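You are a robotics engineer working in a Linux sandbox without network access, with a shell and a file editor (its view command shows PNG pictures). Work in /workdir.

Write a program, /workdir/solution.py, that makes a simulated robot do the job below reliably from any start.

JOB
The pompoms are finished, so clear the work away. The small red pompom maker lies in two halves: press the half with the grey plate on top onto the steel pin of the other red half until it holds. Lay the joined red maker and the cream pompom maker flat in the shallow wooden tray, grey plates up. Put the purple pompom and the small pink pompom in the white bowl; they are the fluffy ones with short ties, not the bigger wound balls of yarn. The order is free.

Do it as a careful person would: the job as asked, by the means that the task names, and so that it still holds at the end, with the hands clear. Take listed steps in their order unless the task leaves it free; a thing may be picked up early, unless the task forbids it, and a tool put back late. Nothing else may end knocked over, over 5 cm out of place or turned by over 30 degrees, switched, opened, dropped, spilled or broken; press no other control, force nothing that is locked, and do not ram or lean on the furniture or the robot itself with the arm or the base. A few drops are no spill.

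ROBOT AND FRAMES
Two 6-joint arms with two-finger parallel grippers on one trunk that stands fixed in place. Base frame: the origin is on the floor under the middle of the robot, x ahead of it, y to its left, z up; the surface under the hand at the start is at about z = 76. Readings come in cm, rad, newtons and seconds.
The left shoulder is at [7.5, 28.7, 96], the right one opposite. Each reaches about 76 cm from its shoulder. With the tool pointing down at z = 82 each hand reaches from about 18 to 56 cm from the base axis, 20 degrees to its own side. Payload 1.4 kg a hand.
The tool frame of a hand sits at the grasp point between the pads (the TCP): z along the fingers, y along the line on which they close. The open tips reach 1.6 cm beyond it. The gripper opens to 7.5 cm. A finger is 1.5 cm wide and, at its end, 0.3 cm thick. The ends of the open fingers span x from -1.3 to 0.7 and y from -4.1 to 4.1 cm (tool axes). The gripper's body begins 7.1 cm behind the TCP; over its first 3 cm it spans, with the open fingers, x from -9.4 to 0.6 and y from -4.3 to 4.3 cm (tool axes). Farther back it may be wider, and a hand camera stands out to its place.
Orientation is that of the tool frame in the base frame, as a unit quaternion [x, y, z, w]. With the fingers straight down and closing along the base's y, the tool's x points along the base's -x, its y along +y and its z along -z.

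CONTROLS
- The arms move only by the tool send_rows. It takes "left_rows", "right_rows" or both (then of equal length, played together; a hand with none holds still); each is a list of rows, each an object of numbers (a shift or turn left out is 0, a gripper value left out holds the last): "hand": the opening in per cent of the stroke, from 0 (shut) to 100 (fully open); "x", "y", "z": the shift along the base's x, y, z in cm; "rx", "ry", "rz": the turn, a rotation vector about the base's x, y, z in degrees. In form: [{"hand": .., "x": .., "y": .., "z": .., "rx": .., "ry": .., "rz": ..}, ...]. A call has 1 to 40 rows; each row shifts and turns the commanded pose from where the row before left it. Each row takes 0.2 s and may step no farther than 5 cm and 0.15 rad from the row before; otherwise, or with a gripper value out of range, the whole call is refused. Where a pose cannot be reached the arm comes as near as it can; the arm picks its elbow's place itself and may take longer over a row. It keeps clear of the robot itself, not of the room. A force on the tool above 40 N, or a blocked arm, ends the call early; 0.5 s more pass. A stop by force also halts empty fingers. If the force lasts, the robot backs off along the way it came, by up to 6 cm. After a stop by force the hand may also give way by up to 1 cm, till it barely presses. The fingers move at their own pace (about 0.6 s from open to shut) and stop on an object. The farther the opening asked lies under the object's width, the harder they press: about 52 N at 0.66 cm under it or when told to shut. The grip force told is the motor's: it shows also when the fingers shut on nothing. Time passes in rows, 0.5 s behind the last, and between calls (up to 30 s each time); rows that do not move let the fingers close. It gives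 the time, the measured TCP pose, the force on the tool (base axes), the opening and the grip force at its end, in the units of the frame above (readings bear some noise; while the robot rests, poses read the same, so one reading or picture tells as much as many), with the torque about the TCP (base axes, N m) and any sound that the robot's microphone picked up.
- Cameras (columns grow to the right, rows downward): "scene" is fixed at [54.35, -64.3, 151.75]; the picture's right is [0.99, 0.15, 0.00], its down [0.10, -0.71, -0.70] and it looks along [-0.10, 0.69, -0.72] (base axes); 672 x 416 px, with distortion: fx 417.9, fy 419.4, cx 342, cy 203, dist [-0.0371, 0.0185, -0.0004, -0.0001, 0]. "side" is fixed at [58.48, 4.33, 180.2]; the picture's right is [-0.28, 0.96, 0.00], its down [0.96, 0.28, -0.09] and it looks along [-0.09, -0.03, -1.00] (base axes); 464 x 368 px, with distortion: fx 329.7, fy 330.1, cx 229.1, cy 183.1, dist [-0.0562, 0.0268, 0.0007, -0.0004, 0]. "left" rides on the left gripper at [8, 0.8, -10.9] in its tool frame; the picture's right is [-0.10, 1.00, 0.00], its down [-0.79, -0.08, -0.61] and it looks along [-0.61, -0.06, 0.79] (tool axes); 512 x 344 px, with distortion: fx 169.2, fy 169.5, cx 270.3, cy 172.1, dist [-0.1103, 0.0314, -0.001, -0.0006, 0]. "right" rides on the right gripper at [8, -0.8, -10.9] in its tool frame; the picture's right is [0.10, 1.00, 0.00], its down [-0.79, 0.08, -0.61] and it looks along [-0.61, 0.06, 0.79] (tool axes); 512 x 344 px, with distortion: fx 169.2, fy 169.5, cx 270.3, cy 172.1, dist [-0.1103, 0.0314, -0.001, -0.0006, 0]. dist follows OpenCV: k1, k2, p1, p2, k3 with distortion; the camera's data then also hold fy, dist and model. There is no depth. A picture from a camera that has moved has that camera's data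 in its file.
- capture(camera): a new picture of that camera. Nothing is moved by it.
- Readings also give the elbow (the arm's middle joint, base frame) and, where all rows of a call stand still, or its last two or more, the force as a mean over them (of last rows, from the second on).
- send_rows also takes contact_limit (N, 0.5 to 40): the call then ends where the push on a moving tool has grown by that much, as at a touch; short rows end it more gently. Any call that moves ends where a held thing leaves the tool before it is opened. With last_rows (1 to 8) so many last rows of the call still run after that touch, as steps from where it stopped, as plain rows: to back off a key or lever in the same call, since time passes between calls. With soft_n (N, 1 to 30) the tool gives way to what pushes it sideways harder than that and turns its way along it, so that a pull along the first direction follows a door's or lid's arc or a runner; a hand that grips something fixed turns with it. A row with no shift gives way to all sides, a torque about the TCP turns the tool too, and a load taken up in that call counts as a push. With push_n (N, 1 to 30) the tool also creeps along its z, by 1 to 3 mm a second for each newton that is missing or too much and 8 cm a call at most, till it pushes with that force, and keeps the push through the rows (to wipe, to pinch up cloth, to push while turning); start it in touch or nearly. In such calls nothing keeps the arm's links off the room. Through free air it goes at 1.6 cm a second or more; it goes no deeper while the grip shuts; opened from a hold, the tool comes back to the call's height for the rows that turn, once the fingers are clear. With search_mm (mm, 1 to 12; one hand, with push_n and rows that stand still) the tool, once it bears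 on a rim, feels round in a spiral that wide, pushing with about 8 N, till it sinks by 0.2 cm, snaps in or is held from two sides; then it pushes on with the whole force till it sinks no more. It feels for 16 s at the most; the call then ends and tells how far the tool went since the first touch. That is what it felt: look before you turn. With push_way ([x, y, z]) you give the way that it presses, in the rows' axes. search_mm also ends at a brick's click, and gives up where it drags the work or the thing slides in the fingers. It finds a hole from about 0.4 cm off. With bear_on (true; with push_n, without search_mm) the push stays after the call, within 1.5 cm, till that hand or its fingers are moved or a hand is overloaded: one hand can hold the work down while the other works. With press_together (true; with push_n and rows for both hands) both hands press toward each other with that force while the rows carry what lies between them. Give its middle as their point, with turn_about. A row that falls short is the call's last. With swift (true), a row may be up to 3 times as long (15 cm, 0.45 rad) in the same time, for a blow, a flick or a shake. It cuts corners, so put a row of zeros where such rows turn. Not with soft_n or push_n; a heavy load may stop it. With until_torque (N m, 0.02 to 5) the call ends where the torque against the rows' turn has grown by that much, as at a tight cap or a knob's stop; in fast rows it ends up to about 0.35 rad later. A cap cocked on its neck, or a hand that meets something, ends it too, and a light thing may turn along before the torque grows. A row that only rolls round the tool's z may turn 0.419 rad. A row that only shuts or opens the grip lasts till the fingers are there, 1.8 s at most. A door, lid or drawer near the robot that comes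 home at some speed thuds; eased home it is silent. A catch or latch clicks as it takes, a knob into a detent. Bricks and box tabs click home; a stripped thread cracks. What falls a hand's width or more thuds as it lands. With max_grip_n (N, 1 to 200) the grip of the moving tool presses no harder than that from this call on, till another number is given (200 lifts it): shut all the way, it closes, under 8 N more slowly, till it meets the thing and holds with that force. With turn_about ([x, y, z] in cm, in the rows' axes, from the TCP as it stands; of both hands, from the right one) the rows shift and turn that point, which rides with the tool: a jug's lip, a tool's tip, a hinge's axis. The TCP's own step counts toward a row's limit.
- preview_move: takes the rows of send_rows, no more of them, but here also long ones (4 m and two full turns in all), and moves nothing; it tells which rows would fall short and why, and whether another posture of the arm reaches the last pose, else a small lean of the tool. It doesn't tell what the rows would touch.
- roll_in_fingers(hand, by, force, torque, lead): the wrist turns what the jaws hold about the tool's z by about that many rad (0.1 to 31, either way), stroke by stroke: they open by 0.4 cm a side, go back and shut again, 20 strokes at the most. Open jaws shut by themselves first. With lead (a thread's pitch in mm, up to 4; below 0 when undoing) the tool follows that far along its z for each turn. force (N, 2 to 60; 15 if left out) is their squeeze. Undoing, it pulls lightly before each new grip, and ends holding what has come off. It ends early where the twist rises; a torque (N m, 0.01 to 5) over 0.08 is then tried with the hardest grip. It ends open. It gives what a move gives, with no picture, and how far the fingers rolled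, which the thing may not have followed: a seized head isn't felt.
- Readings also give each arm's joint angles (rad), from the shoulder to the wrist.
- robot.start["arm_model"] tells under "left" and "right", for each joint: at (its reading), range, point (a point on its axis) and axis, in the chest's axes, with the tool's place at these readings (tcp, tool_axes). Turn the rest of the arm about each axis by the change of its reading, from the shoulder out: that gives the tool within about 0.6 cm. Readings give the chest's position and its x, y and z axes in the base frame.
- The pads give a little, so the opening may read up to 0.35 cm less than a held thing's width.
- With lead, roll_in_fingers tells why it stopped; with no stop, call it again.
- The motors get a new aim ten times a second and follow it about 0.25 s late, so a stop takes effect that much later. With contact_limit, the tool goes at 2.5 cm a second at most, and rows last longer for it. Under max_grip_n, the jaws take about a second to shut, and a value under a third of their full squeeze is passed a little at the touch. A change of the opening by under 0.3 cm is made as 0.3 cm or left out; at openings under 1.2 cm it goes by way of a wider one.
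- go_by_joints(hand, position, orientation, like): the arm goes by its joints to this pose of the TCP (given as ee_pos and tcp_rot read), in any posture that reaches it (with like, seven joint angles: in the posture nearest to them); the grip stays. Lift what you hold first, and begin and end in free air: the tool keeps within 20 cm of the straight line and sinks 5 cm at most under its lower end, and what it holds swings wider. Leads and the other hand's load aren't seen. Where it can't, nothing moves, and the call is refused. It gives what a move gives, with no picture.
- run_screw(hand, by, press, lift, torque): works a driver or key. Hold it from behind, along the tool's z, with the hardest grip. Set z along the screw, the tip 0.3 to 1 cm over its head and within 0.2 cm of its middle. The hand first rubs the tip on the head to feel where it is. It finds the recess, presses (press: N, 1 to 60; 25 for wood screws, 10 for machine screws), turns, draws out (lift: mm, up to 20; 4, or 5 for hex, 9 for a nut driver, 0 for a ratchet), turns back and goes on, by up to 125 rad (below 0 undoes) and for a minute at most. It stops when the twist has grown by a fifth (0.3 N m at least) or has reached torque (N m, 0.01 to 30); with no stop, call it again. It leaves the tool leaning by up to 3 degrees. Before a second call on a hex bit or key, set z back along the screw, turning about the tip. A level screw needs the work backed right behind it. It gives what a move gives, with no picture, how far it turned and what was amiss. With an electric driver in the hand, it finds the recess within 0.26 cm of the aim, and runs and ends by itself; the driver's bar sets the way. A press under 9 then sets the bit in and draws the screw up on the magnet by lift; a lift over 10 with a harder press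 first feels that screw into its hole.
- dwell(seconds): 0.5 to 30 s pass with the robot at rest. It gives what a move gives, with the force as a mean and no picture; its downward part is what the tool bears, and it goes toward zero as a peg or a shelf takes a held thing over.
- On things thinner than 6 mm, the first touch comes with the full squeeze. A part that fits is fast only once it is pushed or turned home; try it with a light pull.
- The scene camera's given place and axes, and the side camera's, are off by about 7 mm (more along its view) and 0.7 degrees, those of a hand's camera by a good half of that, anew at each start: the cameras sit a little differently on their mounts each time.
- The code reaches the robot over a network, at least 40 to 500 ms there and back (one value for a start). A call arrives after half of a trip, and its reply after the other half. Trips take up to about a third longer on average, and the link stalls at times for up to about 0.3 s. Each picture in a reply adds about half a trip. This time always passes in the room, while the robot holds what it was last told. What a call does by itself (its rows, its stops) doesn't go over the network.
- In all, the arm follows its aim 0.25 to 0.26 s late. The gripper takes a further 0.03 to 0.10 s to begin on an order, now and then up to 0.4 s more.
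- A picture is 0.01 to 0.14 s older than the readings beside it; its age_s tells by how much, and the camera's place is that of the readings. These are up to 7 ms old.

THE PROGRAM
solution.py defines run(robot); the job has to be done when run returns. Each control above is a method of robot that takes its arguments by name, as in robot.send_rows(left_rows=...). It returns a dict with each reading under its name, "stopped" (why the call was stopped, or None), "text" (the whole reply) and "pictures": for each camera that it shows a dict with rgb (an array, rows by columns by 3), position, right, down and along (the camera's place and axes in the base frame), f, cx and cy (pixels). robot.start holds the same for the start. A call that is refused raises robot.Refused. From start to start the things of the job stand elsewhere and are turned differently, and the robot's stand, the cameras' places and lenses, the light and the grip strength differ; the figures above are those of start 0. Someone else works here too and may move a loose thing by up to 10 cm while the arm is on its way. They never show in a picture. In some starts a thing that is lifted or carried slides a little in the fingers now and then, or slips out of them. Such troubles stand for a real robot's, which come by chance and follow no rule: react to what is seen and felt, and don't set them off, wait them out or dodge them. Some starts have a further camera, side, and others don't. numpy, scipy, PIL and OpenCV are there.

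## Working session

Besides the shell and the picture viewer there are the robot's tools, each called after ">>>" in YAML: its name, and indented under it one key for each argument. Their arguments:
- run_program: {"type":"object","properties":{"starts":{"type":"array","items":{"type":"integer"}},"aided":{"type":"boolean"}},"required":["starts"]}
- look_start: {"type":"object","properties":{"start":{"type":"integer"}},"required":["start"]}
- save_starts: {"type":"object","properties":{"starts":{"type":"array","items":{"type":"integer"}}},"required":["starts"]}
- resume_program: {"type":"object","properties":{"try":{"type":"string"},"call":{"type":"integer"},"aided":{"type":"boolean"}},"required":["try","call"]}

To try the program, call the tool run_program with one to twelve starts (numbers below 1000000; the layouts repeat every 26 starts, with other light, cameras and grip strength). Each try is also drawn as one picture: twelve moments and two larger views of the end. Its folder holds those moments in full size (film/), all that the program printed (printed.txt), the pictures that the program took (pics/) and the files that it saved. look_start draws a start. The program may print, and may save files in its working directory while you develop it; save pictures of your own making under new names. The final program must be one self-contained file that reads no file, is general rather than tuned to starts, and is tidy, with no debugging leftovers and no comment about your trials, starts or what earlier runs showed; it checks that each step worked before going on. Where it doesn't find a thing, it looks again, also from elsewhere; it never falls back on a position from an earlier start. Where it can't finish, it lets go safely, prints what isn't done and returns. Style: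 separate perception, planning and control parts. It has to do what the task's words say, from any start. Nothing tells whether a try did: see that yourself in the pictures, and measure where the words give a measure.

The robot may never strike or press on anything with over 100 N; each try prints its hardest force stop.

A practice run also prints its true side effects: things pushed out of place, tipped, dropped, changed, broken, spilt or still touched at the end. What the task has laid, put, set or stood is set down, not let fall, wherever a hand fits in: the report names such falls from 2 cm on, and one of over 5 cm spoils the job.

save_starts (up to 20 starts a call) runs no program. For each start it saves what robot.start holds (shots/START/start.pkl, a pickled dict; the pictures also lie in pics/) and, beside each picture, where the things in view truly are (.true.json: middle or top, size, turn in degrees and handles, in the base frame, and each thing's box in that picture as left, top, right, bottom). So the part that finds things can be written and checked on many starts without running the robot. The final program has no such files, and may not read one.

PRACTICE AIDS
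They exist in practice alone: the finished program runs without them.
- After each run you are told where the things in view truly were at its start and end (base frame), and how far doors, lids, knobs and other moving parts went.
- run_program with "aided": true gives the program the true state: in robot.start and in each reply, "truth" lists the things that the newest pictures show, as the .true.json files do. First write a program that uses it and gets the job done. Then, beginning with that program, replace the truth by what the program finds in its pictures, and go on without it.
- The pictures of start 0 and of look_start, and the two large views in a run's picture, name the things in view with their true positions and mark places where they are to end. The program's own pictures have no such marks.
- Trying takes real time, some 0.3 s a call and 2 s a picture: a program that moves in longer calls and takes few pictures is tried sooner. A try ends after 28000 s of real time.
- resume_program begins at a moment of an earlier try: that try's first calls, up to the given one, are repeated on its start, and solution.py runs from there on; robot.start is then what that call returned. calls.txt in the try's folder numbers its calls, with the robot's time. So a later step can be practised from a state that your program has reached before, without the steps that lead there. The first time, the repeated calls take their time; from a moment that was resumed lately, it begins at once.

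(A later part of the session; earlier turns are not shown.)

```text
truly, at the start (base frame, cm): pompom maker middle [27.9, 3.1, 76.8], turned -139.0 degrees; wooden tray top [33.1, 31.8, 76.3], turned -102.0 degrees; pompom middle [60.9, -0.2, 78.6]; bowl top [60.2, -19.7, 76.8], turned -34.0 degrees; pompom middle [48.3, 20.0, 78.0]; red second lower arch middle [28.6, 2.8, 77.1], turned to 0.0 degrees (shut 0.0, open 180.0); pompom maker half middle [36.0, -12.0, 76.8], turned -90.0 degrees; red first lower arch middle [27.2, 3.4, 77.1], turned to 0.0 degrees (shut 0.0, open 180.0); wooden tray middle [33.1, 31.8, 77.5], turned -102.0 degrees; red first upper arch middle [35.3, -12.3, 76.5], turned to 0.0 degrees (shut 0.0, open 180.0); red second upper arch middle [36.7, -11.7, 76.5], turned to 0.0 degrees (shut 0.0, open 180.0); pompom tie middle [53.0, 17.3, 76.4]; pompom maker half middle [52.0, 6.0, 78.5], turned -90.0 degrees; cream first upper arch middle [50.9, 5.7, 78.1], turned to 0.0 degrees (shut 0.0, open 180.0); cream first lower arch middle [50.9, 5.7, 77.2], turned to 0.0 degrees (shut 0.0, open 180.0); cream second upper arch middle [53.1, 6.3, 78.1], turned to 0.0 degrees (shut 0.0, open 180.0)
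truly, at the end (base frame, cm): wooden tray top [33.1, 31.8, 76.3], turned -102.0 degrees; pompom middle [62.0, -18.7, 79.7]; bowl top [60.2, -19.7, 76.8], turned -34.0 degrees; pompom middle [57.6, -21.5, 79.5]; pompom maker half middle [34.5, 37.5, 78.9], turned 108.0 degrees; red second upper arch middle [34.0, 37.0, 78.6], turned to 0.0 degrees (shut 0.0, open 180.0); red first upper arch middle [35.1, 38.0, 78.6], turned to 0.0 degrees (shut 0.0, open 180.0); red second lower arch middle [34.0, 36.9, 77.5], turned to 0.0 degrees (shut 0.0, open 180.0); red first lower arch middle [35.0, 38.1, 77.5], turned to 0.0 degrees (shut 0.0, open 180.0); wooden tray middle [33.1, 31.8, 77.5], turned -102.0 degrees; cream first upper arch middle [31.2, 26.9, 78.5], turned to -0.0 degrees (shut 0.0, open 180.0); pompom maker half middle [31.8, 26.0, 78.9], turned -162.0 degrees; cream first lower arch middle [31.2, 26.9, 77.6], turned to 0.0 degrees (shut 0.0, open 180.0); cream second upper arch middle [32.4, 25.0, 78.5], turned to 0.0 degrees (shut 0.0, open 180.0); cream second lower arch middle [32.4, 25.0, 77.6], turned to 0.0 degrees (shut 0.0, open 180.0); orange first upper arch middle [49.9, 50.4, 78.1], turned to 0.0 degrees (shut 0.0, open 180.0)
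truly, parts that move: red second lower arch turns from 0 (shut) to 180 (open) degrees: 0 at the start, 0 to 0 on the way, 0 at the end; red first lower arch turns from 0 (shut) to 180 (open) degrees: 0 at the start, 0 to 0 on the way, 0 at the end; red first upper arch turns from 0 (shut) to 180 (open) degrees: 0 at the start, 0 to 0 on the way, 0 at the end; red second upper arch turns from 0 (shut) to 180 (open) degrees: 0 at the start, 0 to 0 on the way, 0 at the end; cream first upper arch turns from 0 (shut) to 180 (open) degrees: 0 at the start, 0 to 0 on the way, -0 at the end; cream first lower arch turns from 0 (shut) to 180 (open) degrees: 0 at the start, 0 to 0 on the way, 0 at the end; cream second upper arch turns from 0 (shut) to 180 (open) degrees: 0 at the start, 0 to 0 on the way, 0 at the end; cream second lower arch turns from 0 (shut) to 180 (open) degrees: 0 at the start, 0 to 0 on the way, 0 at the end
Looking again: the pin half does not show under the hand.
Done: both makers lie in the tray and both pompoms in the bowl.
calls 424 pictures 62 time 743.7 cpu 71

start 44: the program ran to its end; ended at 534 s after 346 calls; force stops 0; side effects: none; picture: runs/023_start44/film.png
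truly, at the start (base frame, cm): pompom maker middle [35.6, -1.6, 76.8], turned -160.0 degrees; wooden tray top [38.9, 27.4, 76.3], turned 42.0 degrees; pompom middle [70.9, -5.2, 78.6]; bowl top [70.4, -21.7, 76.8], turned 83.0 degrees; pompom middle [58.3, 15.0, 78.0]; red first lower arch middle [35.0, -1.1, 77.1], turned to 0.0 degrees (shut 0.0, open 180.0); red second lower arch middle [36.2, -2.1, 77.1], turned to 0.0 degrees (shut 0.0, open 180.0); wooden tray middle [38.9, 27.4, 77.5], turned 42.0 degrees; pompom maker half middle [46.0, -17.0, 76.8], turned -90.0 degrees; red first upper arch middle [45.3, -17.3, 76.5], turned to 0.0 degrees (shut 0.0, open 180.0); red second upper arch middle [46.7, -16.7, 76.5], turned to 0.0 degrees (shut 0.0, open 180.0); cream first upper arch middle [60.9, 0.7, 78.1], turned to 0.0 degrees (shut 0.0, open 180.0); pompom maker half middle [62.0, 1.0, 78.5], turned -90.0 degrees; cream first lower arch middle [60.9, 0.7, 77.2], turned to 0.0 degrees (shut 0.0, open 180.0); pompom tie middle [63.0, 12.3, 76.4]; cream second upper arch middle [63.1, 1.3, 78.1], turned to 0.0 degrees (shut 0.0, open 180.0)
truly, at the end (base frame, cm): wooden tray top [38.9, 27.4, 76.3], turned 42.0 degrees; pompom middle [71.9, -21.7, 79.5]; bowl top [70.4, -21.7, 76.8], turned 83.0 degrees; pompom middle [67.0, -23.2, 80.0]; pompom maker half middle [34.9, 24.5, 78.9], turned -68.0 degrees; pompom maker half middle [43.3, 31.4, 78.9], turned 72.0 degrees; red second upper arch middle [42.6, 31.2, 78.6], turned to 0.0 degrees (shut 0.0, open 180.0); cream second upper arch middle [35.8, 25.2, 78.5], turned to 0.0 degrees (shut 0.0, open 180.0); cream first upper arch middle [34.0, 23.8, 78.5], turned to 0.0 degrees (shut 0.0, open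 180.0); red first lower arch middle [42.6, 31.3, 77.5], turned to 0.0 degrees (shut 0.0, open 180.0); red first upper arch middle [44.1, 31.5, 78.6], turned to 0.0 degrees (shut 0.0, open 180.0); cream second lower arch middle [35.8, 25.2, 77.6], turned to 0.0 degrees (shut 0.0, open 180.0); cream first lower arch middle [34.0, 23.8, 77.6], turned to 0.0 degrees (shut 0.0, open 180.0); wooden tray middle [38.9, 27.4, 77.5], turned 42.0 degrees; red second lower arch middle [44.1, 31.4, 77.5], turned to 0.0 degrees (shut 0.0, open 180.0); index card middle [57.5, -60.5, 76.1], turned -87.0 degrees
truly, parts that move: red first lower arch turns from 0 (shut) to 180 (open) degrees: 0 at the start, 0 to 0 on the way, 0 at the end; red second lower arch turns from 0 (shut) to 180 (open) degrees: 0 at the start, 0 to 0 on the way, 0 at the end; red first upper arch turns from 0 (shut) to 180 (open) degrees: 0 at the start, 0 to 0 on the way, 0 at the end; red second upper arch turns from 0 (shut) to 180 (open) degrees: 0 at the start, 0 to 0 on the way, 0 at the end; cream first upper arch turns from 0 (shut) to 180 (open) degrees: 0 at the start, 0 to 0 on the way, 0 at the end; cream first lower arch turns from 0 (shut) to 180 (open) degrees: 0 at the start, 0 to 0 on the way, 0 at the end; cream second upper arch turns from 0 (shut) to 180 (open) degrees: 0 at the start, 0 to 0 on the way, 0 at the end; orange first upper arch turns from 0 (shut) to 180 (open) degrees: 0 at the start, 0 to 0 on the way, 0 at the end
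Done: both makers lie in the tray and both pompoms in the bowl.
calls 346 pictures 49 time 534.1 cpu 52

start 45: the program ran to its end; ended at 527 s after 354 calls; force stops 0; side effects: none; picture: runs/023_start45/film.png
truly, at the start (base frame, cm): pompom maker middle [34.8, -6.7, 76.8], turned 138.0 degrees; wooden tray top [32.8, 25.9, 76.3], turned -102.0 degrees; pompom middle [65.9, -5.2, 78.6]; bowl top [66.0, -25.7, 76.8], turned 149.0 degrees; pompom middle [53.3, 15.0, 78.0]; red second lower arch middle [34.6, -7.4, 77.1], turned to 0.0 degrees (shut 0.0, open 180.0); red first lower arch middle [35.0, -6.0, 77.1], turned to 0.0 degrees (shut 0.0, open 180.0); pompom maker half middle [41.0, -17.0, 76.8], turned -90.0 degrees; red first upper arch middle [40.3, -17.4, 76.5], turned to 0.0 degrees (shut 0.0, open 180.0); wooden tray middle [32.8, 25.9, 77.5], turned -102.0 degrees; red second upper arch middle [41.7, -16.7, 76.5], turned to 0.0 degrees (shut 0.0, open 180.0); cream first upper arch middle [55.9, 0.7, 78.1], turned to 0.0 degrees (shut 0.0, open 180.0); pompom maker half middle [57.0, 1.0, 78.5], turned -90.0 degrees; cream first lower arch middle [55.9, 0.7, 77.2], turned to 0.0 degrees (shut 0.0, open 180.0); pompom tie middle [58.0, 12.3, 76.4]; cream second upper arch middle [58.1, 1.3, 78.1], turned to 0.0 degrees (shut 0.0, open 180.0)
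truly, at the end (base frame, cm): wooden tray top [32.8, 25.9, 76.3], turned -102.0 degrees; pompom middle [67.2, -25.4, 79.4]; bowl top [66.0, -25.7, 76.8], turned 149.0 degrees; pompom middle [62.2, -26.3, 80.2]; pompom maker half middle [34.3, 31.6, 78.9], turned 108.0 degrees; red first upper arch middle [34.8, 32.2, 78.6], turned to 0.0 degrees (shut 0.0, open 180.0); red second upper arch middle [33.7, 31.1, 78.6], turned to 0.0 degrees (shut 0.0, open 180.0); red first lower arch middle [33.8, 31.1, 77.5], turned to 0.0 degrees (shut 0.0, open 180.0); wooden tray middle [32.8, 25.9, 77.5], turned -102.0 degrees; pompom maker half middle [31.9, 20.4, 78.9], turned -57.0 degrees; cream second upper arch middle [32.6, 21.2, 78.5], turned to 0.0 degrees (shut 0.0, open 180.0); cream first upper arch middle [31.1, 19.5, 78.5], turned to 0.0 degrees (shut 0.0, open 180.0); cream first lower arch middle [31.1, 19.5, 77.6], turned to 0.0 degrees (shut 0.0, open 180.0); orange first upper arch middle [54.9, 45.4, 78.1], turned to 0.0 degrees (shut 0.0, open 180.0); orange first lower arch middle [54.9, 45.4, 77.2], turned to 0.0 degrees (shut 0.0, open 180.0); pompom maker half middle [56.5, 45.5, 78.5], turned -98.0 degrees
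truly, parts that move: red second lower arch turns from 0 (shut) to 180 (open) degrees: 0 at the start, 0 to 0 on the way, 0 at the end; red first lower arch turns from 0 (shut) to 180 (open) degrees: 0 at the start, 0 to 0 on the way, 0 at the end; red first upper arch turns from 0 (shut) to 180 (open) degrees: 0 at the start, 0 to 0 on the way, 0 at the end; red second upper arch turns from 0 (shut) to 180 (open) degrees: 0 at the start, 0 to 0 on the way, 0 at the end; cream first upper arch turns from 0 (shut) to 180 (open) degrees: 0 at the start, 0 to 0 on the way, 0 at the end; cream first lower arch turns from 0 (shut) to 180 (open) degrees: 0 at the start, 0 to 0 on the way, 0 at the end; cream second upper arch turns from 0 (shut) to 180 (open) degrees: 0 at the start, 0 to 0 on the way, 0 at the end; orange first upper arch turns from 0 (shut) to 180 (open) degrees: 0 at the start, 0 to 0 on the way, 0 at the end
Looking again: the pink pompom has moved.
Done: both makers lie in the tray and both pompoms in the bowl.
calls 354 pictures 52 time 526.6 cpu 64

start 46: the program ran to its end; ended at 652 s after 382 calls; force stops 0; side effects: none; picture: runs/023_start46/film.png
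truly, at the start (base frame, cm): pompom maker middle [45.4, -0.5, 76.8], turned 25.0 degrees; wooden tray top [32.9, 20.8, 76.3], turned 117.0 degrees; pompom middle [65.9, -10.2, 78.6]; bowl top [56.3, -33.0, 76.8], turned 169.0 degrees; pompom middle [53.3, 10.0, 78.0]; pompom maker half middle [41.0, -22.0, 76.8], turned -90.0 degrees; red first upper arch middle [40.3, -22.4, 76.5], turned to 0.0 degrees (shut 0.0, open 180.0); wooden tray middle [32.9, 20.8, 77.5], turned 117.0 degrees; red second upper arch middle [41.7, -21.7, 76.5], turned to 0.0 degrees (shut 0.0, open 180.0); red second lower arch middle [44.8, 0.0, 77.1], turned to 0.0 degrees (shut 0.0, open 180.0); red first lower arch middle [46.0, -1.0, 77.1], turned to 0.0 degrees (shut 0.0, open 180.0); cream first upper arch middle [55.9, -4.3, 78.1], turned to 0.0 degrees (shut 0.0, open 180.0); pompom maker half middle [57.0, -4.0, 78.5], turned -90.0 degrees; cream first lower arch middle [55.9, -4.3, 77.2], turned to 0.0 degrees (shut 0.0, open 180.0); cream second upper arch middle [58.1, -3.7, 78.1], turned to 0.0 degrees (shut 0.0, open 180.0); cereal bowl middle [56.3, -33.0, 79.4], turned 169.0 degrees
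truly, at the end (base frame, cm): pompom maker middle [30.3, 26.3, 77.2], turned 77.0 degrees; wooden tray top [32.9, 20.8, 76.3], turned 117.0 degrees; pompom middle [57.0, -34.9, 79.7]; bowl top [56.3, -33.0, 76.8], turned 169.0 degrees; pompom middle [54.3, -30.4, 80.0]; pompom maker half middle [30.3, 26.3, 78.9], turned -108.0 degrees; red first upper arch middle [29.6, 26.2, 78.6], turned to 0.0 degrees (shut 0.0, open 180.0); red second upper arch middle [31.1, 26.5, 78.6], turned to 0.0 degrees (shut 0.0, open 180.0); red second lower arch middle [29.6, 26.2, 77.5], turned to 0.0 degrees (shut 0.0, open 180.0); red first lower arch middle [31.1, 26.5, 77.5], turned to 0.0 degrees (shut 0.0, open 180.0); wooden tray middle [32.9, 20.8, 77.5], turned 117.0 degrees; pompom hanging loop middle [53.8, -36.4, 78.5]; orange first upper arch middle [54.9, 40.4, 78.1], turned to 0.0 degrees (shut 0.0, open 180.0); cream first upper arch middle [34.8, 16.6, 78.5], turned to 0.0 degrees (shut 0.0, open 180.0); comb middle [52.5, 58.0, 76.2], turned -82.0 degrees; orange first lower arch middle [54.9, 40.4, 77.2], turned to 0.0 degrees (shut 0.0, open 180.0)
truly, parts that move: red first upper arch turns from 0 (shut) to 180 (open) degrees: 0 at the start, 0 to 0 on the way, 0 at the end; red second upper arch turns from 0 (shut) to 180 (open) degrees: 0 at the start, 0 to 0 on the way, 0 at the end; red second lower arch turns from 0 (shut) to 180 (open) degrees: 0 at the start, 0 to 0 on the way, 0 at the end; red first lower arch turns from 0 (shut) to 180 (open) degrees: 0 at the start, 0 to 0 on the way, 0 at the end; cream first upper arch turns from 0 (shut) to 180 (open) degrees: 0 at the start, 0 to 0 on the way, 0 at the end; cream first lower arch turns from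 0 (shut) to 180 (open) degrees: 0 at the start, 0 to 0 on the way, 0 at the end; cream second upper arch turns from 0 (shut) to 180 (open) degrees: 0 at the start, 0 to 0 on the way, 0 at the end; orange first upper arch turns from 0 (shut) to 180 (open) degrees: 0 at the start, 0 to 0 on the way, 0 at the end
Done: both makers lie in the tray and both pompoms in the bowl.
calls 382 pictures 60 time 651.6 cpu 72

start 47: the program ran to its end; ended at 675 s after 383 calls; force stops 0; side effects: none; picture: runs/023_start47/film.png
truly, at the start (base frame, cm): pompom maker middle [52.2, -11.7, 76.8], turned 95.0 degrees; wooden tray top [34.3, 31.9, 76.3], turned 68.0 degrees; pompom middle [65.9, -5.2, 78.6]; bowl top [60.4, -26.4, 76.8], turned 87.0 degrees; pompom middle [53.3, 15.0, 78.0]; pompom maker half middle [41.0, -17.0, 76.8], turned -90.0 degrees; red first upper arch middle [40.3, -17.4, 76.5], turned to 0.0 degrees (shut 0.0, open 180.0); red second upper arch middle [41.7, -16.7, 76.5], turned to 0.0 degrees (shut 0.0, open 180.0); wooden tray middle [34.3, 31.9, 77.5], turned 68.0 degrees; red second lower arch middle [51.5, -12.1, 77.1], turned to 0.0 degrees (shut 0.0, open 180.0); red first lower arch middle [52.8, -11.3, 77.1], turned to 0.0 degrees (shut 0.0, open 180.0); cream first upper arch middle [55.9, 0.7, 78.1], turned to 0.0 degrees (shut 0.0, open 180.0); pompom tie middle [58.0, 12.3, 76.4]; pompom maker half middle [57.0, 1.0, 78.5], turned -90.0 degrees; cream first lower arch middle [55.9, 0.7, 77.2], turned to 0.0 degrees (shut 0.0, open 180.0); cereal bowl middle [60.4, -26.4, 79.4], turned 87.0 degrees
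truly, at the end (base frame, cm): wooden tray top [34.3, 31.9, 76.3], turned 68.0 degrees; pompom middle [62.1, -25.8, 79.7]; bowl top [60.4, -26.4, 76.8], turned 87.0 degrees; pompom middle [57.5, -28.3, 80.0]; pompom maker half middle [36.3, 37.8, 78.9], turned -84.0 degrees; red first upper arch middle [35.7, 37.4, 78.6], turned to 0.0 degrees (shut 0.0, open 180.0); red second upper arch middle [37.0, 38.2, 78.6], turned to 0.0 degrees (shut 0.0, open 180.0); red second lower arch middle [35.7, 37.4, 77.5], turned to 0.0 degrees (shut 0.0, open 180.0); red first lower arch middle [37.0, 38.2, 77.5], turned to -0.0 degrees (shut 0.0, open 180.0); wooden tray middle [34.3, 31.9, 77.5], turned 68.0 degrees; pompom maker half middle [32.6, 26.9, 78.9], turned -68.0 degrees; cream second upper arch middle [33.5, 27.6, 78.5], turned to 0.0 degrees (shut 0.0, open 180.0); cream first upper arch middle [31.7, 26.2, 78.5], turned to 0.0 degrees (shut 0.0, open 180.0); cream second lower arch middle [33.5, 27.6, 77.6], turned to 0.0 degrees (shut 0.0, open 180.0); cream first lower arch middle [31.7, 26.2, 77.6], turned to 0.0 degrees (shut 0.0, open 180.0); orange first upper arch middle [54.9, 45.4, 78.1], turned to 0.0 degrees (shut 0.0, open 180.0)
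truly, parts that move: red first upper arch turns from 0 (shut) to 180 (open) degrees: 0 at the start, 0 to 0 on the way, 0 at the end; red second upper arch turns from 0 (shut) to 180 (open) degrees: 0 at the start, 0 to 0 on the way, 0 at the end; red second lower arch turns from 0 (shut) to 180 (open) degrees: 0 at the start, 0 to 0 on the way, 0 at the end; red first lower arch turns from 0 (shut) to 180 (open) degrees: 0 at the start, 0 to 0 on the way, -0 at the end; cream first upper arch turns from 0 (shut) to 180 (open) degrees: 0 at the start, 0 to 0 on the way, 0 at the end; cream first lower arch turns from 0 (shut) to 180 (open) degrees: 0 at the start, 0 to 0 on the way, 0 at the end; cream second upper arch turns from 0 (shut) to 180 (open) degrees: 0 at the start, 0 to 0 on the way, 0 at the end; cream second lower arch turns from 0 (shut) to 180 (open) degrees: 0 at the start, 0 to 0 on the way, 0 at the end
Done: both makers lie in the tray and both pompoms in the bowl.
calls 383 pictures 53 time 674.9 cpu 69

start 48: the program ran to its end; ended at 457 s after 294 calls; force stops 0; side effects: none; picture: runs/023_start48/film.png
truly, at the start (base frame, cm): pompom maker middle [44.3, -14.5, 76.8], turned 67.0 degrees; wooden tray top [29.3, 15.5, 76.3], turned 77.0 degrees; pompom middle [60.9, -10.2, 78.6]; bowl top [55.8, -30.4, 76.8], turned -86.0 degrees; pompom middle [48.3, 10.0, 78.0]; pompom maker half middle [36.0, -22.0, 76.8], turned -90.0 degrees; red first upper arch middle [35.3, -22.4, 76.5], turned to 0.0 degrees (shut 0.0, open 180.0); wooden tray middle [29.3, 15.5, 77.5], turned 77.0 degrees; red second upper arch middle [36.7, -21.7, 76.5], turned to 0.0 degrees (shut 0.0, open 180.0); red second lower arch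 middle [43.5, -14.6, 77.1], turned to 0.0 degrees (shut 0.0, open 180.0); red first lower arch middle [45.1, -14.5, 77.1], turned to 0.0 degrees (shut 0.0, open 180.0); cream first upper arch middle [50.9, -4.3, 78.1], turned to 0.0 degrees (shut 0.0, open 180.0); pompom maker half middle [52.0, -4.0, 78.5], turned -90.0 degrees; cream first lower arch middle [50.9, -4.3, 77.2], turned to 0.0 degrees (shut 0.0, open 180.0); pompom tie middle [53.0, 7.3, 76.4]; cream second upper arch middle [53.1, -3.7, 78.1], turned to 0.0 degrees (shut 0.0, open 180.0)
truly, at the end (base frame, cm): wooden tray top [29.3, 15.5, 76.3], turned 77.0 degrees; pompom middle [57.5, -30.2, 79.5]; bowl top [55.8, -30.4, 76.8], turned -86.0 degrees; pompom middle [52.3, -30.4, 80.2]; pompom maker half middle [30.5, 21.2, 78.9], turned -118.0 degrees; cream first upper arch middle [29.4, 21.4, 78.5], turned to 0.0 degrees (shut 0.0, open 180.0); cream first lower arch middle [29.4, 21.4, 77.6], turned to 0.0 degrees (shut 0.0, open 180.0); cream second upper arch middle [31.6, 20.9, 78.5], turned to 0.0 degrees (shut 0.0, open 180.0); cream second lower arch middle [31.6, 20.9, 77.6], turned to 0.0 degrees (shut 0.0, open 180.0); orange first upper arch middle [49.9, 40.4, 78.1], turned to 0.0 degrees (shut 0.0, open 180.0); orange first lower arch middle [49.9, 40.4, 77.2], turned to 0.0 degrees (shut 0.0, open 180.0); pompom maker half middle [51.5, 40.5, 78.5], turned -98.0 degrees; comb middle [47.5, 58.0, 76.2], turned -82.0 degrees; pompom maker middle [51.5, 40.5, 76.8], turned -98.0 degrees; orange second upper arch middle [53.1, 40.6, 78.1], turned to -0.0 degrees (shut 0.0, open 180.0); orange second lower arch middle [53.1, 40.6, 77.2], turned to -0.0 degrees (shut 0.0, open 180.0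)
truly, parts that move: red first upper arch turns from 0 (shut) to 180 (open) degrees: 0 at the start, 0 to 0 on the way, 0 at the end; red second upper arch turns from 0 (shut) to 180 (open) degrees: 0 at the start, 0 to 0 on the way, -0 at the end; red second lower arch turns from 0 (shut) to 180 (open) degrees: 0 at the start, 0 to 0 on the way, 0 at the end; red first lower arch turns from 0 (shut) to 180 (open) degrees: 0 at the start, 0 to 0 on the way, 0 at the end; cream first upper arch turns from 0 (shut) to 180 (open) degrees: 0 at the start, 0 to 0 on the way, 0 at the end; cream first lower arch turns from 0 (shut) to 180 (open) degrees: 0 at the start, 0 to 0 on the way, 0 at the end; cream second upper arch turns from 0 (shut) to 180 (open) degrees: 0 at the start, 0 to 0 on the way, 0 at the end; orange first upper arch turns from 0 (shut) to 180 (open) degrees: 0 at the start, 0 to 0 on the way, 0 at the end
Done: both makers lie in the tray and both pompoms in the bowl.
calls 294 pictures 41 time 456.5 cpu 44

start 49: the program ran to its end; ended at 473 s after 338 calls; force stops 0; side effects: none; picture: runs/023_start49/film.png
truly, at the start (base frame, cm): pompom maker middle [42.9, -10.0, 76.8], turned -166.0 degrees; wooden tray top [33.9, 20.0, 76.3], turned -152.0 degrees; pompom middle [65.9, -10.2, 78.6]; bowl top [69.4, -28.5, 76.8], turned -104.0 degrees; pompom middle [53.3, 10.0, 78.0]; wooden tray middle [33.9, 20.0, 77.5], turned -152.0 degrees; red first lower arch middle [42.4, -9.4, 77.1], turned to 0.0 degrees (shut 0.0, open 180.0); red second lower arch middle [43.4, -10.6, 77.1], turned to 0.0 degrees (shut 0.0, open 180.0); pompom maker half middle [41.0, -22.0, 76.8], turned -90.0 degrees; red first upper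 arch middle [40.3, -22.3, 76.5], turned to 0.0 degrees (shut 0.0, open 180.0); red second upper arch middle [41.7, -21.7, 76.5], turned to 0.0 degrees (shut 0.0, open 180.0); cream first upper arch middle [55.9, -4.3, 78.1], turned to 0.0 degrees (shut 0.0, open 180.0); pompom maker half middle [57.0, -4.0, 78.5], turned -90.0 degrees; pompom tie middle [58.0, 7.3, 76.4]; cream first lower arch middle [55.9, -4.3, 77.2], turned to 0.0 degrees (shut 0.0, open 180.0); cream second upper arch middle [58.1, -3.7, 78.1], turned to 0.0 degrees (shut 0.0, open 180.0)
truly, at the end (base frame, cm): wooden tray top [33.9, 20.0, 76.3], turned -153.0 degrees; pompom middle [71.0, -28.2, 79.7]; bowl top [69.4, -28.5, 76.8], turned -104.0 degrees; pompom middle [65.7, -28.3, 79.8]; pompom maker half middle [38.9, 22.9, 78.9], turned -124.0 degrees; red first upper arch middle [38.2, 23.0, 78.6], turned to 0.0 degrees (shut 0.0, open 180.0); red first lower arch middle [38.2, 23.0, 77.5], turned to 0.0 degrees (shut 0.0, open 180.0); red second upper arch middle [39.7, 22.8, 78.6], turned to 0.0 degrees (shut 0.0, open 180.0); cream second upper arch middle [28.9, 18.3, 78.5], turned to 0.0 degrees (shut 0.0, open 180.0); pompom maker half middle [28.6, 17.2, 78.9], turned -32.0 degrees; red second lower arch middle [39.7, 22.8, 77.5], turned to 0.0 degrees (shut 0.0, open 180.0); cream second lower arch middle [28.9, 18.3, 77.6], turned to 0.0 degrees (shut 0.0, open 180.0); wooden tray middle [33.9, 20.0, 77.5], turned -153.0 degrees; cream first upper arch middle [28.3, 16.1, 78.5], turned to 0.0 degrees (shut 0.0, open 180.0); cream first lower arch middle [28.3, 16.1, 77.6], turned to 0.0 degrees (shut 0.0, open 180.0); orange first upper arch middle [54.9, 40.4, 78.1], turned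 to 0.0 degrees (shut 0.0, open 180.0)
truly, parts that move: red first lower arch turns from 0 (shut) to 180 (open) degrees: 0 at the start, 0 to 0 on the way, 0 at the end; red second lower arch turns from 0 (shut) to 180 (open) degrees: 0 at the start, 0 to 0 on the way, 0 at the end; red first upper arch turns from 0 (shut) to 180 (open) degrees: 0 at the start, 0 to 0 on the way, 0 at the end; red second upper arch turns from 0 (shut) to 180 (open) degrees: 0 at the start, 0 to 0 on the way, 0 at the end; cream first upper arch turns from 0 (shut) to 180 (open) degrees: 0 at the start, 0 to 0 on the way, 0 at the end; cream first lower arch turns from 0 (shut) to 180 (open) degrees: 0 at the start, 0 to 0 on the way, 0 at the end; cream second upper arch turns from 0 (shut) to 180 (open) degrees: 0 at the start, 0 to 0 on the way, 0 at the end; orange first upper arch turns from 0 (shut) to 180 (open) degrees: 0 at the start, 0 to 0 on the way, 0 at the end
Done: both makers lie in the tray and both pompoms in the bowl.
calls 338 pictures 47 time 472.6 cpu 51

start 50: the program ran to its end; ended at 446 s after 297 calls; force stops 0; side effects: none; picture: runs/023_start50/film.png
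truly, at the start (base frame, cm): pompom maker middle [32.1, -3.6, 76.8], turned 135.0 degrees; wooden tray top [33.5, 19.1, 76.3], turned 74.0 degrees; pompom maker middle [57.0, 1.0, 76.8], turned -90.0 degrees; pompom middle [65.9, -5.2, 78.6]; bowl top [68.1, -24.6, 76.8], turned -2.0 degrees; pompom middle [53.3, 15.0, 78.0]; red second lower arch middle [31.9, -4.3, 77.1], turned to 0.0 degrees (shut 0.0, open 180.0); pompom maker half middle [41.0, -17.0, 76.8], turned -90.0 degrees; red first lower arch middle [32.3, -2.9, 77.1], turned to 0.0 degrees (shut 0.0, open 180.0); red first upper arch middle [40.3, -17.4, 76.5], turned to 0.0 degrees (shut 0.0, open 180.0); wooden tray middle [33.5, 19.1, 77.5], turned 74.0 degrees; red second upper arch middle [41.7, -16.7, 76.5], turned to 0.0 degrees (shut 0.0, open 180.0); cream first upper arch middle [55.9, 0.7, 78.1], turned to 0.0 degrees (shut 0.0, open 180.0); pompom maker half middle [57.0, 1.0, 78.5], turned -90.0 degrees; cream first lower arch middle [55.9, 0.7, 77.2], turned to 0.0 degrees (shut 0.0, open 180.0); cream second upper arch middle [58.1, 1.3, 78.1], turned to 0.0 degrees (shut 0.0, open 180.0)
truly, at the end (base frame, cm): wooden tray top [33.5, 19.1, 76.3], turned 74.0 degrees; pompom middle [69.7, -24.4, 79.6]; pompom middle [64.6, -23.5, 79.9]; cream second upper arch middle [36.9, 26.0, 78.5], turned to 0.0 degrees (shut 0.0, open 180.0); pompom maker half middle [36.6, 24.9, 78.9], turned -31.0 degrees; cream second lower arch middle [36.9, 26.0, 77.6], turned to 0.0 degrees (shut 0.0, open 180.0); cream first upper arch middle [36.3, 23.8, 78.5], turned to 0.0 degrees (shut 0.0, open 180.0); cream first lower arch middle [36.3, 23.8, 77.6], turned to 0.0 degrees (shut 0.0, open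 180.0); wooden tray middle [33.5, 19.1, 77.5], turned 74.0 degrees; orange first upper arch middle [54.9, 45.4, 78.1], turned to 0.0 degrees (shut 0.0, open 180.0); orange first lower arch middle [54.9, 45.4, 77.2], turned to 0.0 degrees (shut 0.0, open 180.0); pompom maker half middle [56.5, 45.5, 78.5], turned -98.0 degrees; red second upper arch middle [30.6, 14.3, 78.6], turned to 0.0 degrees (shut 0.0, open 180.0); pompom maker half middle [30.3, 13.6, 78.9], turned -46.0 degrees; index card middle [52.5, -60.5, 76.1], turned -87.0 degrees; red first lower arch middle [30.4, 14.4, 77.5], turned to 0.0 degrees (shut 0.0, open 180.0)
truly, parts that move: red second lower arch turns from 0 (shut) to 180 (open) degrees: 0 at the start, 0 to 0 on the way, 0 at the end; red first lower arch turns from 0 (shut) to 180 (open) degrees: 0 at the start, 0 to 0 on the way, 0 at the end; red first upper arch turns from 0 (shut) to 180 (open) degrees: 0 at the start, 0 to 0 on the way, 0 at the end; red second upper arch turns from 0 (shut) to 180 (open) degrees: 0 at the start, 0 to 0 on the way, 0 at the end; cream first upper arch turns from 0 (shut) to 180 (open) degrees: 0 at the start, 0 to 0 on the way, 0 at the end; cream first lower arch turns from 0 (shut) to 180 (open) degrees: 0 at the start, 0 to 0 on the way, 0 at the end; cream second upper arch turns from 0 (shut) to 180 (open) degrees: 0 at the start, 0 to 0 on the way, 0 at the end; orange first upper arch turns from 0 (shut) to 180 (open) degrees: 0 at the start, 0 to 0 on the way, 0 at the end
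Done: both makers lie in the tray and both pompoms in the bowl.
calls 297 pictures 41 time 446.4 cpu 43

start 51: the program ran to its end; ended at 527 s after 334 calls; force stops 0; side effects: none; picture: runs/023_start51/film.png
truly, at the start (base frame, cm): pompom maker middle [30.3, 5.3, 76.8], turned -73.0 degrees; wooden tray top [34.8, 28.5, 76.3], turned -49.0 degrees; pompom maker middle [57.0, 6.0, 76.8], turned -90.0 degrees; pompom middle [65.9, -0.2, 78.6]; bowl top [51.3, -9.0, 76.8], turned 91.0 degrees; pompom middle [53.3, 20.0, 78.0]; red first lower arch middle [29.8, 4.8, 77.1], turned to 0.0 degrees (shut 0.0, open 180.0); red second lower arch middle [30.8, 5.8, 77.1], turned to 0.0 degrees (shut 0.0, open 180.0); wooden tray middle [34.8, 28.5, 77.5], turned -49.0 degrees; pompom maker half middle [41.0, -12.0, 76.8], turned -90.0 degrees; red first upper arch middle [40.3, -12.4, 76.5], turned to 0.0 degrees (shut 0.0, open 180.0); red second upper arch middle [41.7, -11.7, 76.5], turned to 0.0 degrees (shut 0.0, open 180.0); cereal bowl middle [51.3, -9.0, 79.4], turned 91.0 degrees; cream first upper arch middle [55.9, 5.7, 78.1], turned to 0.0 degrees (shut 0.0, open 180.0); pompom maker half middle [57.0, 6.0, 78.5], turned -90.0 degrees; cream first lower arch middle [55.9, 5.7, 77.2], turned to 0.0 degrees (shut 0.0, open 180.0)
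truly, at the end (base frame, cm): pompom maker middle [31.1, 33.3, 77.2], turned -90.0 degrees; wooden tray top [34.8, 28.5, 76.3], turned -49.0 degrees; pompom maker middle [39.2, 23.9, 77.2], turned -123.0 degrees; pompom middle [52.8, -8.4, 79.5]; bowl top [51.3, -9.0, 76.8], turned 91.0 degrees; pompom middle [47.6, -7.3, 80.4]; pompom maker half middle [31.1, 33.3, 78.9], turned -93.0 degrees; red first upper arch middle [30.4, 33.0, 78.6], turned to 0.0 degrees (shut 0.0, open 180.0); red second upper arch middle [31.8, 33.6, 78.6], turned to 0.0 degrees (shut 0.0, open 180.0); red first lower arch middle [30.4, 32.9, 77.5], turned to 0.0 degrees (shut 0.0, open 180.0); red second lower arch middle [31.8, 33.6, 77.5], turned to 0.0 degrees (shut 0.0, open 180.0); wooden tray middle [34.8, 28.5, 77.5], turned -49.0 degrees; cream first upper arch middle [38.1, 24.2, 78.5], turned to 0.0 degrees (shut 0.0, open 180.0); pompom maker half middle [39.2, 23.9, 78.9], turned -123.0 degrees; cream first lower arch middle [38.1, 24.2, 77.6], turned to 0.0 degrees (shut 0.0, open 180.0); cream second upper arch middle [40.3, 23.6, 78.5], turned to 0.0 degrees (shut 0.0, open 180.0)
truly, parts that move: red first lower arch turns from 0 (shut) to 180 (open) degrees: 0 at the start, 0 to 0.1 on the way, 0 at the end; red second lower arch turns from 0 (shut) to 180 (open) degrees: 0 at the start, 0 to 0 on the way, 0 at the end; red first upper arch turns from 0 (shut) to 180 (open) degrees: 0 at the start, 0 to 0 on the way, 0 at the end; red second upper arch turns from 0 (shut) to 180 (open) degrees: 0 at the start, 0 to 0 on the way, 0 at the end; cream first upper arch turns from 0 (shut) to 180 (open) degrees: 0 at the start, 0 to 0 on the way, 0 at the end; cream first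 lower arch turns from 0 (shut) to 180 (open) degrees: 0 at the start, 0 to 0 on the way, 0 at the end; cream second upper arch turns from 0 (shut) to 180 (open) degrees: 0 at the start, 0 to 0 on the way, 0 at the end; cream second lower arch turns from 0 (shut) to 180 (open) degrees: 0 at the start, 0 to 0 on the way, 0 at the end
Done: both makers lie in the tray and both pompoms in the bowl.
calls 334 pictures 48 time 526.5 cpu 57
```

```bash
cd /workdir; cat runs/023_start43/trace.txt | cut -c1-220 | head -70; echo; grep -n -B8 -A6 SETBACK runs/023_start45/trace.txt | cut -c1-200
```

```text
#4 p1 SURVEY tray:[33.8 30.2]e1.8 bowl:[ 61.4 -20.1]e1.3 half:[ 37.2 -12.5]e1.3 pin:[28.9  2.6]e1.2 cream:[53.2  5.7] purple:[62.  -0.5]e1.2 pink:[49.4 19.6]e1.2 {'scene': [0.0, 0.0], 'side': [0.0, 0.0]}
ERRAND half ('half', 'direct')
   #6 p2 see half 0.80 s1.0 [ 35.58 -11.04  75.8 ] d [-1.6  1.4 -0.2] tilt [-0.7 -0.3] err [-0.4  1. ]
   #6 grasp right lean 0 az 87
   #14 p3 see half 0.88 s1.0 [ 35.3  -11.29  75.61] d [-0.3 -0.3 -0.2] tilt [-1.1  0. ] err [-0.7  0.7]
   #16 p4 see half 0.85 s1.0 [ 35.46 -11.36  75.72] d [ 0.2 -0.1  0.1] tilt [-0.4 -0.2] err [-0.5  0.6]
   #26 shut w 4.49 F 58.3
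   #28 p5 hold half [-0.14  0.02  1.93] d [ 0.03 -0.16  0.14] turn [ 0.2 -0.8 -0.1]
   #30 p6 see pin 0.92 s0.8 [26.96  4.49 76.04] d [-1.2  1.2  0. ] tilt [-0.1  0.1] err [-0.9  1.4]
   #30 place [26.96  4.49 77.74] cost 0.6 lean 1
   #41 p7 beneath 0.82 rel [-0.22  0.19  2.99] tilt [-0.1 -0.1] toolz 80.96 true [-0.2  0.3  3.1] tilt 2
   #48 p8 beneath 0.82 rel [-0.11  0.08  2.94] tilt [-0.1 -0.2] toolz 80.87 true [-0.1  0.2  2.9] tilt 2
   #52 p9 beneath 0.83 rel [ 0.05 -0.01  2.84] tilt [ 0.1 -0.1] toolz 80.89 true [0.1 0.1 2.9] tilt 2
   #65 lowered, borne True off [0.11 0.06 2.27] lag 1.8
   #66 lowered, borne False off [-0.37 -0.66 -0.05] lag -0.9
   #67 p10 beneath 0.00 rel [-0.42 -0.72  3.04] tilt [0. 0.] toolz 81.10 true [-0.3 -0.5  3.1] tilt 4
   #67 SETBACK the pin half does not show under the hand
   #70 place [33. -3. 76.] cost 0.4 lean 1
   #83 lowered, borne True off [-0.05 -0.03  1.21] lag 1.9
#93 p15 SURVEY tray:[32.3 31.6]e0.9 bowl:[ 59.8 -18.6]e1.1 half:MISSING pin:[27.2  4.1]e1.2 cream:[51.6  7.1] purple:[60.4  1. ]e1.3 pink:[47.9 21.1]e1.1 {'scene': [0.0, 0.0], 'side': [-1.6, 1.4]}
   #96 p16 discover half [33.22 -2.71 76.  ]
ERRAND half ('half', 'direct')
   #98 p17 see half 0.85 s1.0 [33.   -2.93 75.94] d [-0.2 -0.2 -0.1] tilt [-0.7 -1.2] err [-0.5  1. ]
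   #98 grasp right lean 0 az 45
   #103 p18 see half 0.86 s1.0 [33.02 -3.13 75.76] d [ 0.  -0.2 -0.2] tilt [-1.2  0.4] err [-0.5  0.8]
   #122 lowered, borne True off [0.06 0.07 0.12] lag 1.7
   #124 shut w 4.49 F 57.4
   #128 p20 see pin 0.93 s0.8 [26.99  4.43 76.09] d [-0.9  0.2  0.1] tilt [0.  0.2] err [-0.9  1.3]
   #128 place [26.99  4.43 77.79] cost 0.5 lean 0
   #137 p21 beneath 0.87 rel [-0.05  0.37  2.87] tilt [ 0.  -0.3] toolz 81.16 true [-0.1  0.4  3.2] tilt 2
   #142 p22 beneath 0.83 rel [-0.19  0.09  2.88] tilt [ 0.1 -0.1] toolz 81.27 true [-0.3  0.1  3.3] tilt 2
   #145 p23 beneath 0.84 rel [-0.1   0.04  3.1 ] tilt [-0.1 -0.3] toolz 81.40 true [-0.1  0.1  3.4] tilt 2
   #164 lowered, borne True off [0.04 0.14 1.32] lag 1.8
   #165 p24 beneath 0.75 rel [-0.05  0.02  1.39] tilt [-0.1  0. ] toolz 79.62 true [0.  0.  1.8] tilt 2
   #165 threaded True [-0.03  0.05  1.39]
   #171 TEXT ['heard: snap']
   #172 pressed snap=True z 79.6
   #177 p25 left behind False table 0.01 true [0.  0.  1.7]
ONWARD relay
   #179 place [36.  6. 76.] cost 0.4 lean 0
   #195 lowered, borne True off [0.19 0.19 1.17] lag 2.2
#204 p29 SURVEY tray:[32.2 31.6]e0.9 bowl:[ 59.8 -18.6]e1.1 red:[36.2  6.2]e1.0 cream:[51.6  7.1] purple:[60.4  1. ]e1.3 pink:[47.8 21. ]e1.1 {'scene': [0.0, 0.0], 'side': [-1.6, 1.4]}
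ERRAND red ('red', 'direct')
   #206 p30 see red 0.83 s1.0 [37.21  4.73 75.58] d [ 1.  -1.5 -0.1] tilt [1.3 1.6] 
   #206 p30 nb  pink [47.06 18.62 77.11] d [-0.8 -2.4  1.1] err [-1.2 -1.4]
   #206 grasp left lean 0 az -34
   #211 p31 see red 0.84 s1.0 [37.2   4.71 75.73] d [-0.  -0.   0.1] tilt [0.4 0.4] 
   #226 shut w 4.51 F 57.6
   #228 p32 hold red [-0.69 -0.12  2.04] d [-0.18 -0.14 -0.04] turn [ 1.8 -1.9  0.2]
   #230 p33 see tray 0.87 s0.5 [33.08 32.43 75.71] d [ 1.   1.5 -0.3] tilt [-1.6 -1.3] err [-0.   0.6]
   #230 place [34.32 38.3  76.11] cost 0.3 lean 3
   #247 lowered, borne True off [ 0.08 -0.06  1.22] lag 1.2
   #253 p35 see tray 0.93 s0.9 [33.29 31.78 75.73] d [ 0.2 -0.7  0. ] tilt [-1.  -0.1] err [ 0.2 -0. ]
   #253 p35 see red 0.86 s1.0 [34.9  37.61 75.72] d [ 0. -0. -0.] tilt [ 0.1 -0.3] 
   #253 CHECK ['red'] True
#256 p37 SURVEY tray:[33.3 31.8]e0.2 bowl:[ 59.8 -18.6]e1.2 cream:[51.5  7.1] purple:[60.4  1. ]e1.3 pink:[47.8 21. ]e1.1 {'scene': [0.0, 0.0], 'side': [-1.6, 1.4]}
ERRAND cream ('cream', 'direct')
   #259 p38 see cream 0.72 s1.0 [52.06  5.66 75.9 ] d [ 0.5 -1.5 -0.1] tilt [0.4 0.7] err [ 0.1 -0.3]
   #259 grasp left lean 0 az 80
   #263 p39 see cream 0.74 s1.0 [52.09  5.55 75.98] d [ 0.  -0.1  0.1] tilt [ 0.5 -0.1] err [ 0.1 -0.5]
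   #278 shut w 6.48 F 58.2
   #281 p40 hold cream [-0.58 -0.    2.04] d [-0.   -0.06  0.05] turn [-0.3 -0.3 -0.5]
   #283 p41 hold cream [-0.81 -0.03  2.13] d [-0.23 -0.03  0.09] turn [ 0.2 -1.9 -0.4]
   #283 p41 see tray 0.92 s0.6 [33.26 31.68 75.68] d [-0.  -0.1 -0. ] tilt [-0.8 -0.1] err [ 0.2 -0.1]
   #283 place [32.01 25.81 76.08] cost 0.1 lean 2
   #289 lowered, borne False off [ 0.45 -0.04 -0.03] lag 0.6
   #297 lowered, borne True off [0.19 0.02 1.16] lag 0.8
   #302 p43 see tray 0.93 s0.9 [33.28 31.94 75.72] d [0.  0.3 0. ] tilt [-0.7 -0.3] err [0.2 0.1]
   #302 p43 see cream 0.73 s1.0 [31.91 26.16 75.63] d [-0. -0.  0.] tilt [1.1 1.1] err [0.1 0.2]
   #302 CHECK ['cream'] True

61-   #268 p36 nb  purple [ 66.57 -25.24  78.98] d [-2.4  0.1 -0.4] err [-0.3  0.3]
62-   #268 p36 inbowl purple [0.8 0.2 1.5] err [0.1 0.3]
63-   #268 CHECK ['purple'] True
64-#272 p38 SURVEY tray:[32.9 25.8]e0.2 bowl:[ 66.3 -25.4]e0.4 pink:[53.3 18. ]e3.0 {'scene': [0.0, 0.0], 'side': [-0.0, 2.0]}
65-ERRAND pink ('pink', 'direct')
66-   #275 p39 see pink 0.59 s1.0 [53.46 18.53 76.88] d [0.2 0.6 0.3] tilt [-0.2  0. ] err [0.2 3.5]
67-   #275 grasp right lean 50 az 45
68-   #280 p40 see pink 0.87 s1.0 [52.13 16.73 78.1 ] d [-1.3 -1.8  1.2] tilt [ 0.4 -0.2] err [-1.2  1.7]
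69:   #280 SETBACK the pink pompom has moved
70-#287 p42 SURVEY tray:[32.9 25.8]e0.2 bowl:[ 66.3 -25.4]e0.4 pink:[52.1 16.7]e2.1 {'scene': [0.0, 0.0], 'side': [-0.0, 2.0]}
71-ERRAND pink ('pink', 'direct')
72-   #290 p43 see pink 0.90 s1.0 [52.46 16.05 78.29] d [ 0.3 -0.7  0.2] tilt [-0.2  0. ] err [-0.8  1.1]
73-   #290 grasp right lean 50 az 75
74-   #296 p44 see pink 0.92 s1.0 [52.68 16.18 77.74] d [ 0.2  0.1 -0.5] tilt [-0.  0.] err [-0.6  1.2]
75-   #317 shut w 0.9 F 10.0
```

```bash
cd /workdir; sed -n '/^52 /,/^68 /p' runs/023_start43/moves.txt | cut -c1-190; cat src/e_control.py | sed -n 25,200p
```

```text
class Arm:
    """One arm. Its joints are soft, so it is steered by its readings; its camera shows how far these are tilted.

    The aim is the commanded pose as the robot has it. Pose and command are turned by the skew that the camera shows.
    """

    def __init__(self, robot, side):
        self.robot, self.side = robot, side
        self.reach = Reach(robot.start, side)
        self.reading = robot.start
        self.skew = np.eye(3)
        self.aim = self.pose
        picture = robot.start["pictures"].get(side) or self.picture()
        self.mount = find_mount(picture, self.pose, self.opening)
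        self.wood = View(picture, self.pose @ self.mount, self.pose, self.opening).wood
        self.rest = self.reach.pose(24.0, 0.75 * np.sign(self.reach.base[1]), TABLE_Z + 22, 0.3)
        self.load, self.hold = None, None
        self.heard_snap = False

    @property
    def pose(self):
        rot = Rotation.from_quat(self.reading[f"{self.side}_tcp_rot"]).as_matrix()
        return Pose(self.skew @ rot, np.array(self.reading[f"{self.side}_ee_pos"], float))

    @property
    def command(self):
        return self.aim.turned(self.skew)

    @property
    def lag(self):
        return self.pose.pos - self.aim.pos

    @property
    def push(self):
        """How hard the hand presses down, as the lag that this would take at middle reach."""
        return (self.lag[2] - 0.6 * self.reach.sag(self.pose.pos)) * self.reach.stiffness(self.pose.pos)

    @property
    def opening(self):
        return self.reading[f"{self.side}_grip_width"]

    @property
    def force(self):
        return np.array(self.reading[f"{self.side}_contact_force"], float)

    @property
    def load_pose(self):
        return self.pose @ self.hold.inverse()

    @property
    def forward(self):
        """The level direction in which the camera looks."""
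        return np.cross(self.pose.rot[:, 1], UP)

    def grips(self, kind):
        """Whether the shut fingers stand as far apart as this thing keeps them."""
        return abs(self.opening - 2 * kind.radius) < 0.6 if kind.form == "maker" else self.opening > EMPTY_OPENING

    def picture(self):
        return self.robot.capture(camera=self.side)["pictures"][self.side]

    def look(self):
        """A picture from the hand. Past the plate half too little shows to tell the tilt better than it is known."""
        doubt = 0.01 if self.load is PLATE_HALF else 0.025 if self.reach.skews else 0.05
        return View(self.picture(), self.pose @ self.mount, self.pose, self.opening, self.wood, doubt)

    def level(self, turn):
        """Take the tool to be turned so much from where it was thought to be."""
        self.skew = turn @ self.skew
        self.reach.skews.append(self.reach.level_axes(self.pose.pos) @ rotation_vector(self.skew))

    def send(self, rows, **options):
        try:
            self.reading = self.robot.send_rows(**{f"{self.side}_rows": rows}, **options)
        except self.robot.Refused as refusal:
            raise Setback(f"a move of the {self.side} arm was refused: {refusal}") from refusal
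        self.heard_snap |= "snap" in self.reading["text"]
        if self.reading["stopped"]:
            self.aim = self.pose.turned(self.skew.T)
            raise Setback(f"the {self.side} arm was stopped: {self.reading['stopped']}")
        if "out of reach" in self.reading["text"]:
            self.aim_anew()
            raise OutOfReach(f"the {self.side} arm has fallen short")

    def aim_anew(self):
        """After a row has fallen short, the commanded pose is not known. Set it to where the hand is."""
        self.aim = self.pose.turned(self.skew.T)
        position, orientation, joints = (self.reading[f"{self.side}_{name}"]
                                         for name in ("ee_pos", "tcp_rot", "joint angles"))
        with suppress(self.robot.Refused):
            self.reading = self.robot.go_by_joints(hand=self.side, position=position, orientation=orientation,
                                                   like=joints)

    def follow(self, poses, stride):
        aims = [self.aim]
        for pose in poses:
            aims += steps_between(aims[-1], self.reach.confine(pose.turned(self.skew.T)), stride)
        for first in range(0, len(aims) - 1, 40):
            part = aims[first:first + 41]
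            self.send([row_between(*pair) for pair in zip(part, part[1:])])
            self.aim = part[-1]

    def nudge(self, shift, turn=(0.0, 0.0, 0.0)):
        self.follow([self.command.turned(rotation(turn)).shifted(shift)], stride=1.2)

    def relax(self):
        """Bring the command to where the hand is, so that it no longer presses on anything."""
        self.follow([self.pose], stride=1.2)

    def miss(self, target):
        return target.pos - self.pose.pos, rotation_vector(target.rot @ self.pose.rot.T)

    def approach(self, target, tolerance=0.25, leeway=0.35):
        """Go to a pose close by in short steps, till the readings agree with it; in height, within the leeway."""
        for _ in range(9 + int(length(target.pos - self.pose.pos))):
            shift, turn = self.miss(target)
            shift[2] *= abs(shift[2]) > leeway
            if length(shift) < tolerance and length(turn) < 0.02:
                break
            self.nudge(shift * min(0.85, 2.0 / length(shift)), 0.8 * turn)
            if self.push > 2.3 or self.lag[2] < -4.5 or length(self.lag[:2]) > 3.0:
                self.relax()
                raise Setback(f"the {self.side} arm does not follow")

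    def rise(self, height):
        goal = self.pose.pos[2] + height
        for _ in range(3):
            if self.pose.pos[2] < goal - 0.3 and self.lag[2] > -3.0:
                self.nudge((goal - self.pose.pos[2] + max(self.lag[2] + 0.6, 0.0)) * UP)

    def lower(self, target, step=0.3):
        """Sink to the target in short steps that hold the course; tell whether something bore the hand before that."""
        for _ in range(20 + int(2 * length(target.pos - self.pose.pos) / step)):
            shift, turn = self.miss(target)
            if shift[2] > -0.05:
                return False
            if self.push > 1.6:
                break
            steering = 0.5 * (self.push < 0.9)
            down = np.clip(-shift[2], 0.15, step) + 0.4 * max(-self.lag[2], 0.0)
            self.nudge(np.r_[steering * shift[:2].clip(-0.4, 0.4), -down], steering * turn)
        return True

    def press_down(self, most):
        """Press harder step by step, on the spot, till something snaps or slides or the force is reached; ease off."""
        spot = self.pose
        with suppress(Setback):
            while not self.heard_snap and length(self.force) < most and self.push < 12:
                shift, turn = self.miss(spot)
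                if length(shift[:2]) > 0.7 or shift[2] > 1.8:
                    break
                self.nudge(np.r_[0.7 * shift[:2], -0.5 / self.reach.stiffness(spot.pos)], 0.7 * turn)
        self.relax()

    def travel(self, goal, world):
        """Swing over to the goal, clear of all things but no higher than that takes, and let the arm settle."""
        self.skew = self.reach.skew(goal.pos)
        points = hand_points(self.opening)
        if self.load:
            points = np.vstack([points, self.hold.inverse()(body_points(self.load))])
        route = plan_route(self.reach, self.pose, goal, points, without(world, self.load), 2.3 if self.load else 4.0)
        self.follow(route + 5 * route[-1:], stride=2.2)

    def park(self, world):
        if apart(self.pose, self.rest) > 4:
            self.travel(self.rest, world)

    def open(self, width=FULL_OPENING):
        self.load, self.hold = None, None
        if self.opening < width - 0.2:
            self.send([{"hand": 100 * width / FULL_OPENING}], max_grip_n=200)

    def shut(self, force):
        self.send([{"hand": 0}, {"x": 0.0}, {"x": 0.0}], max_grip_n=force)
```

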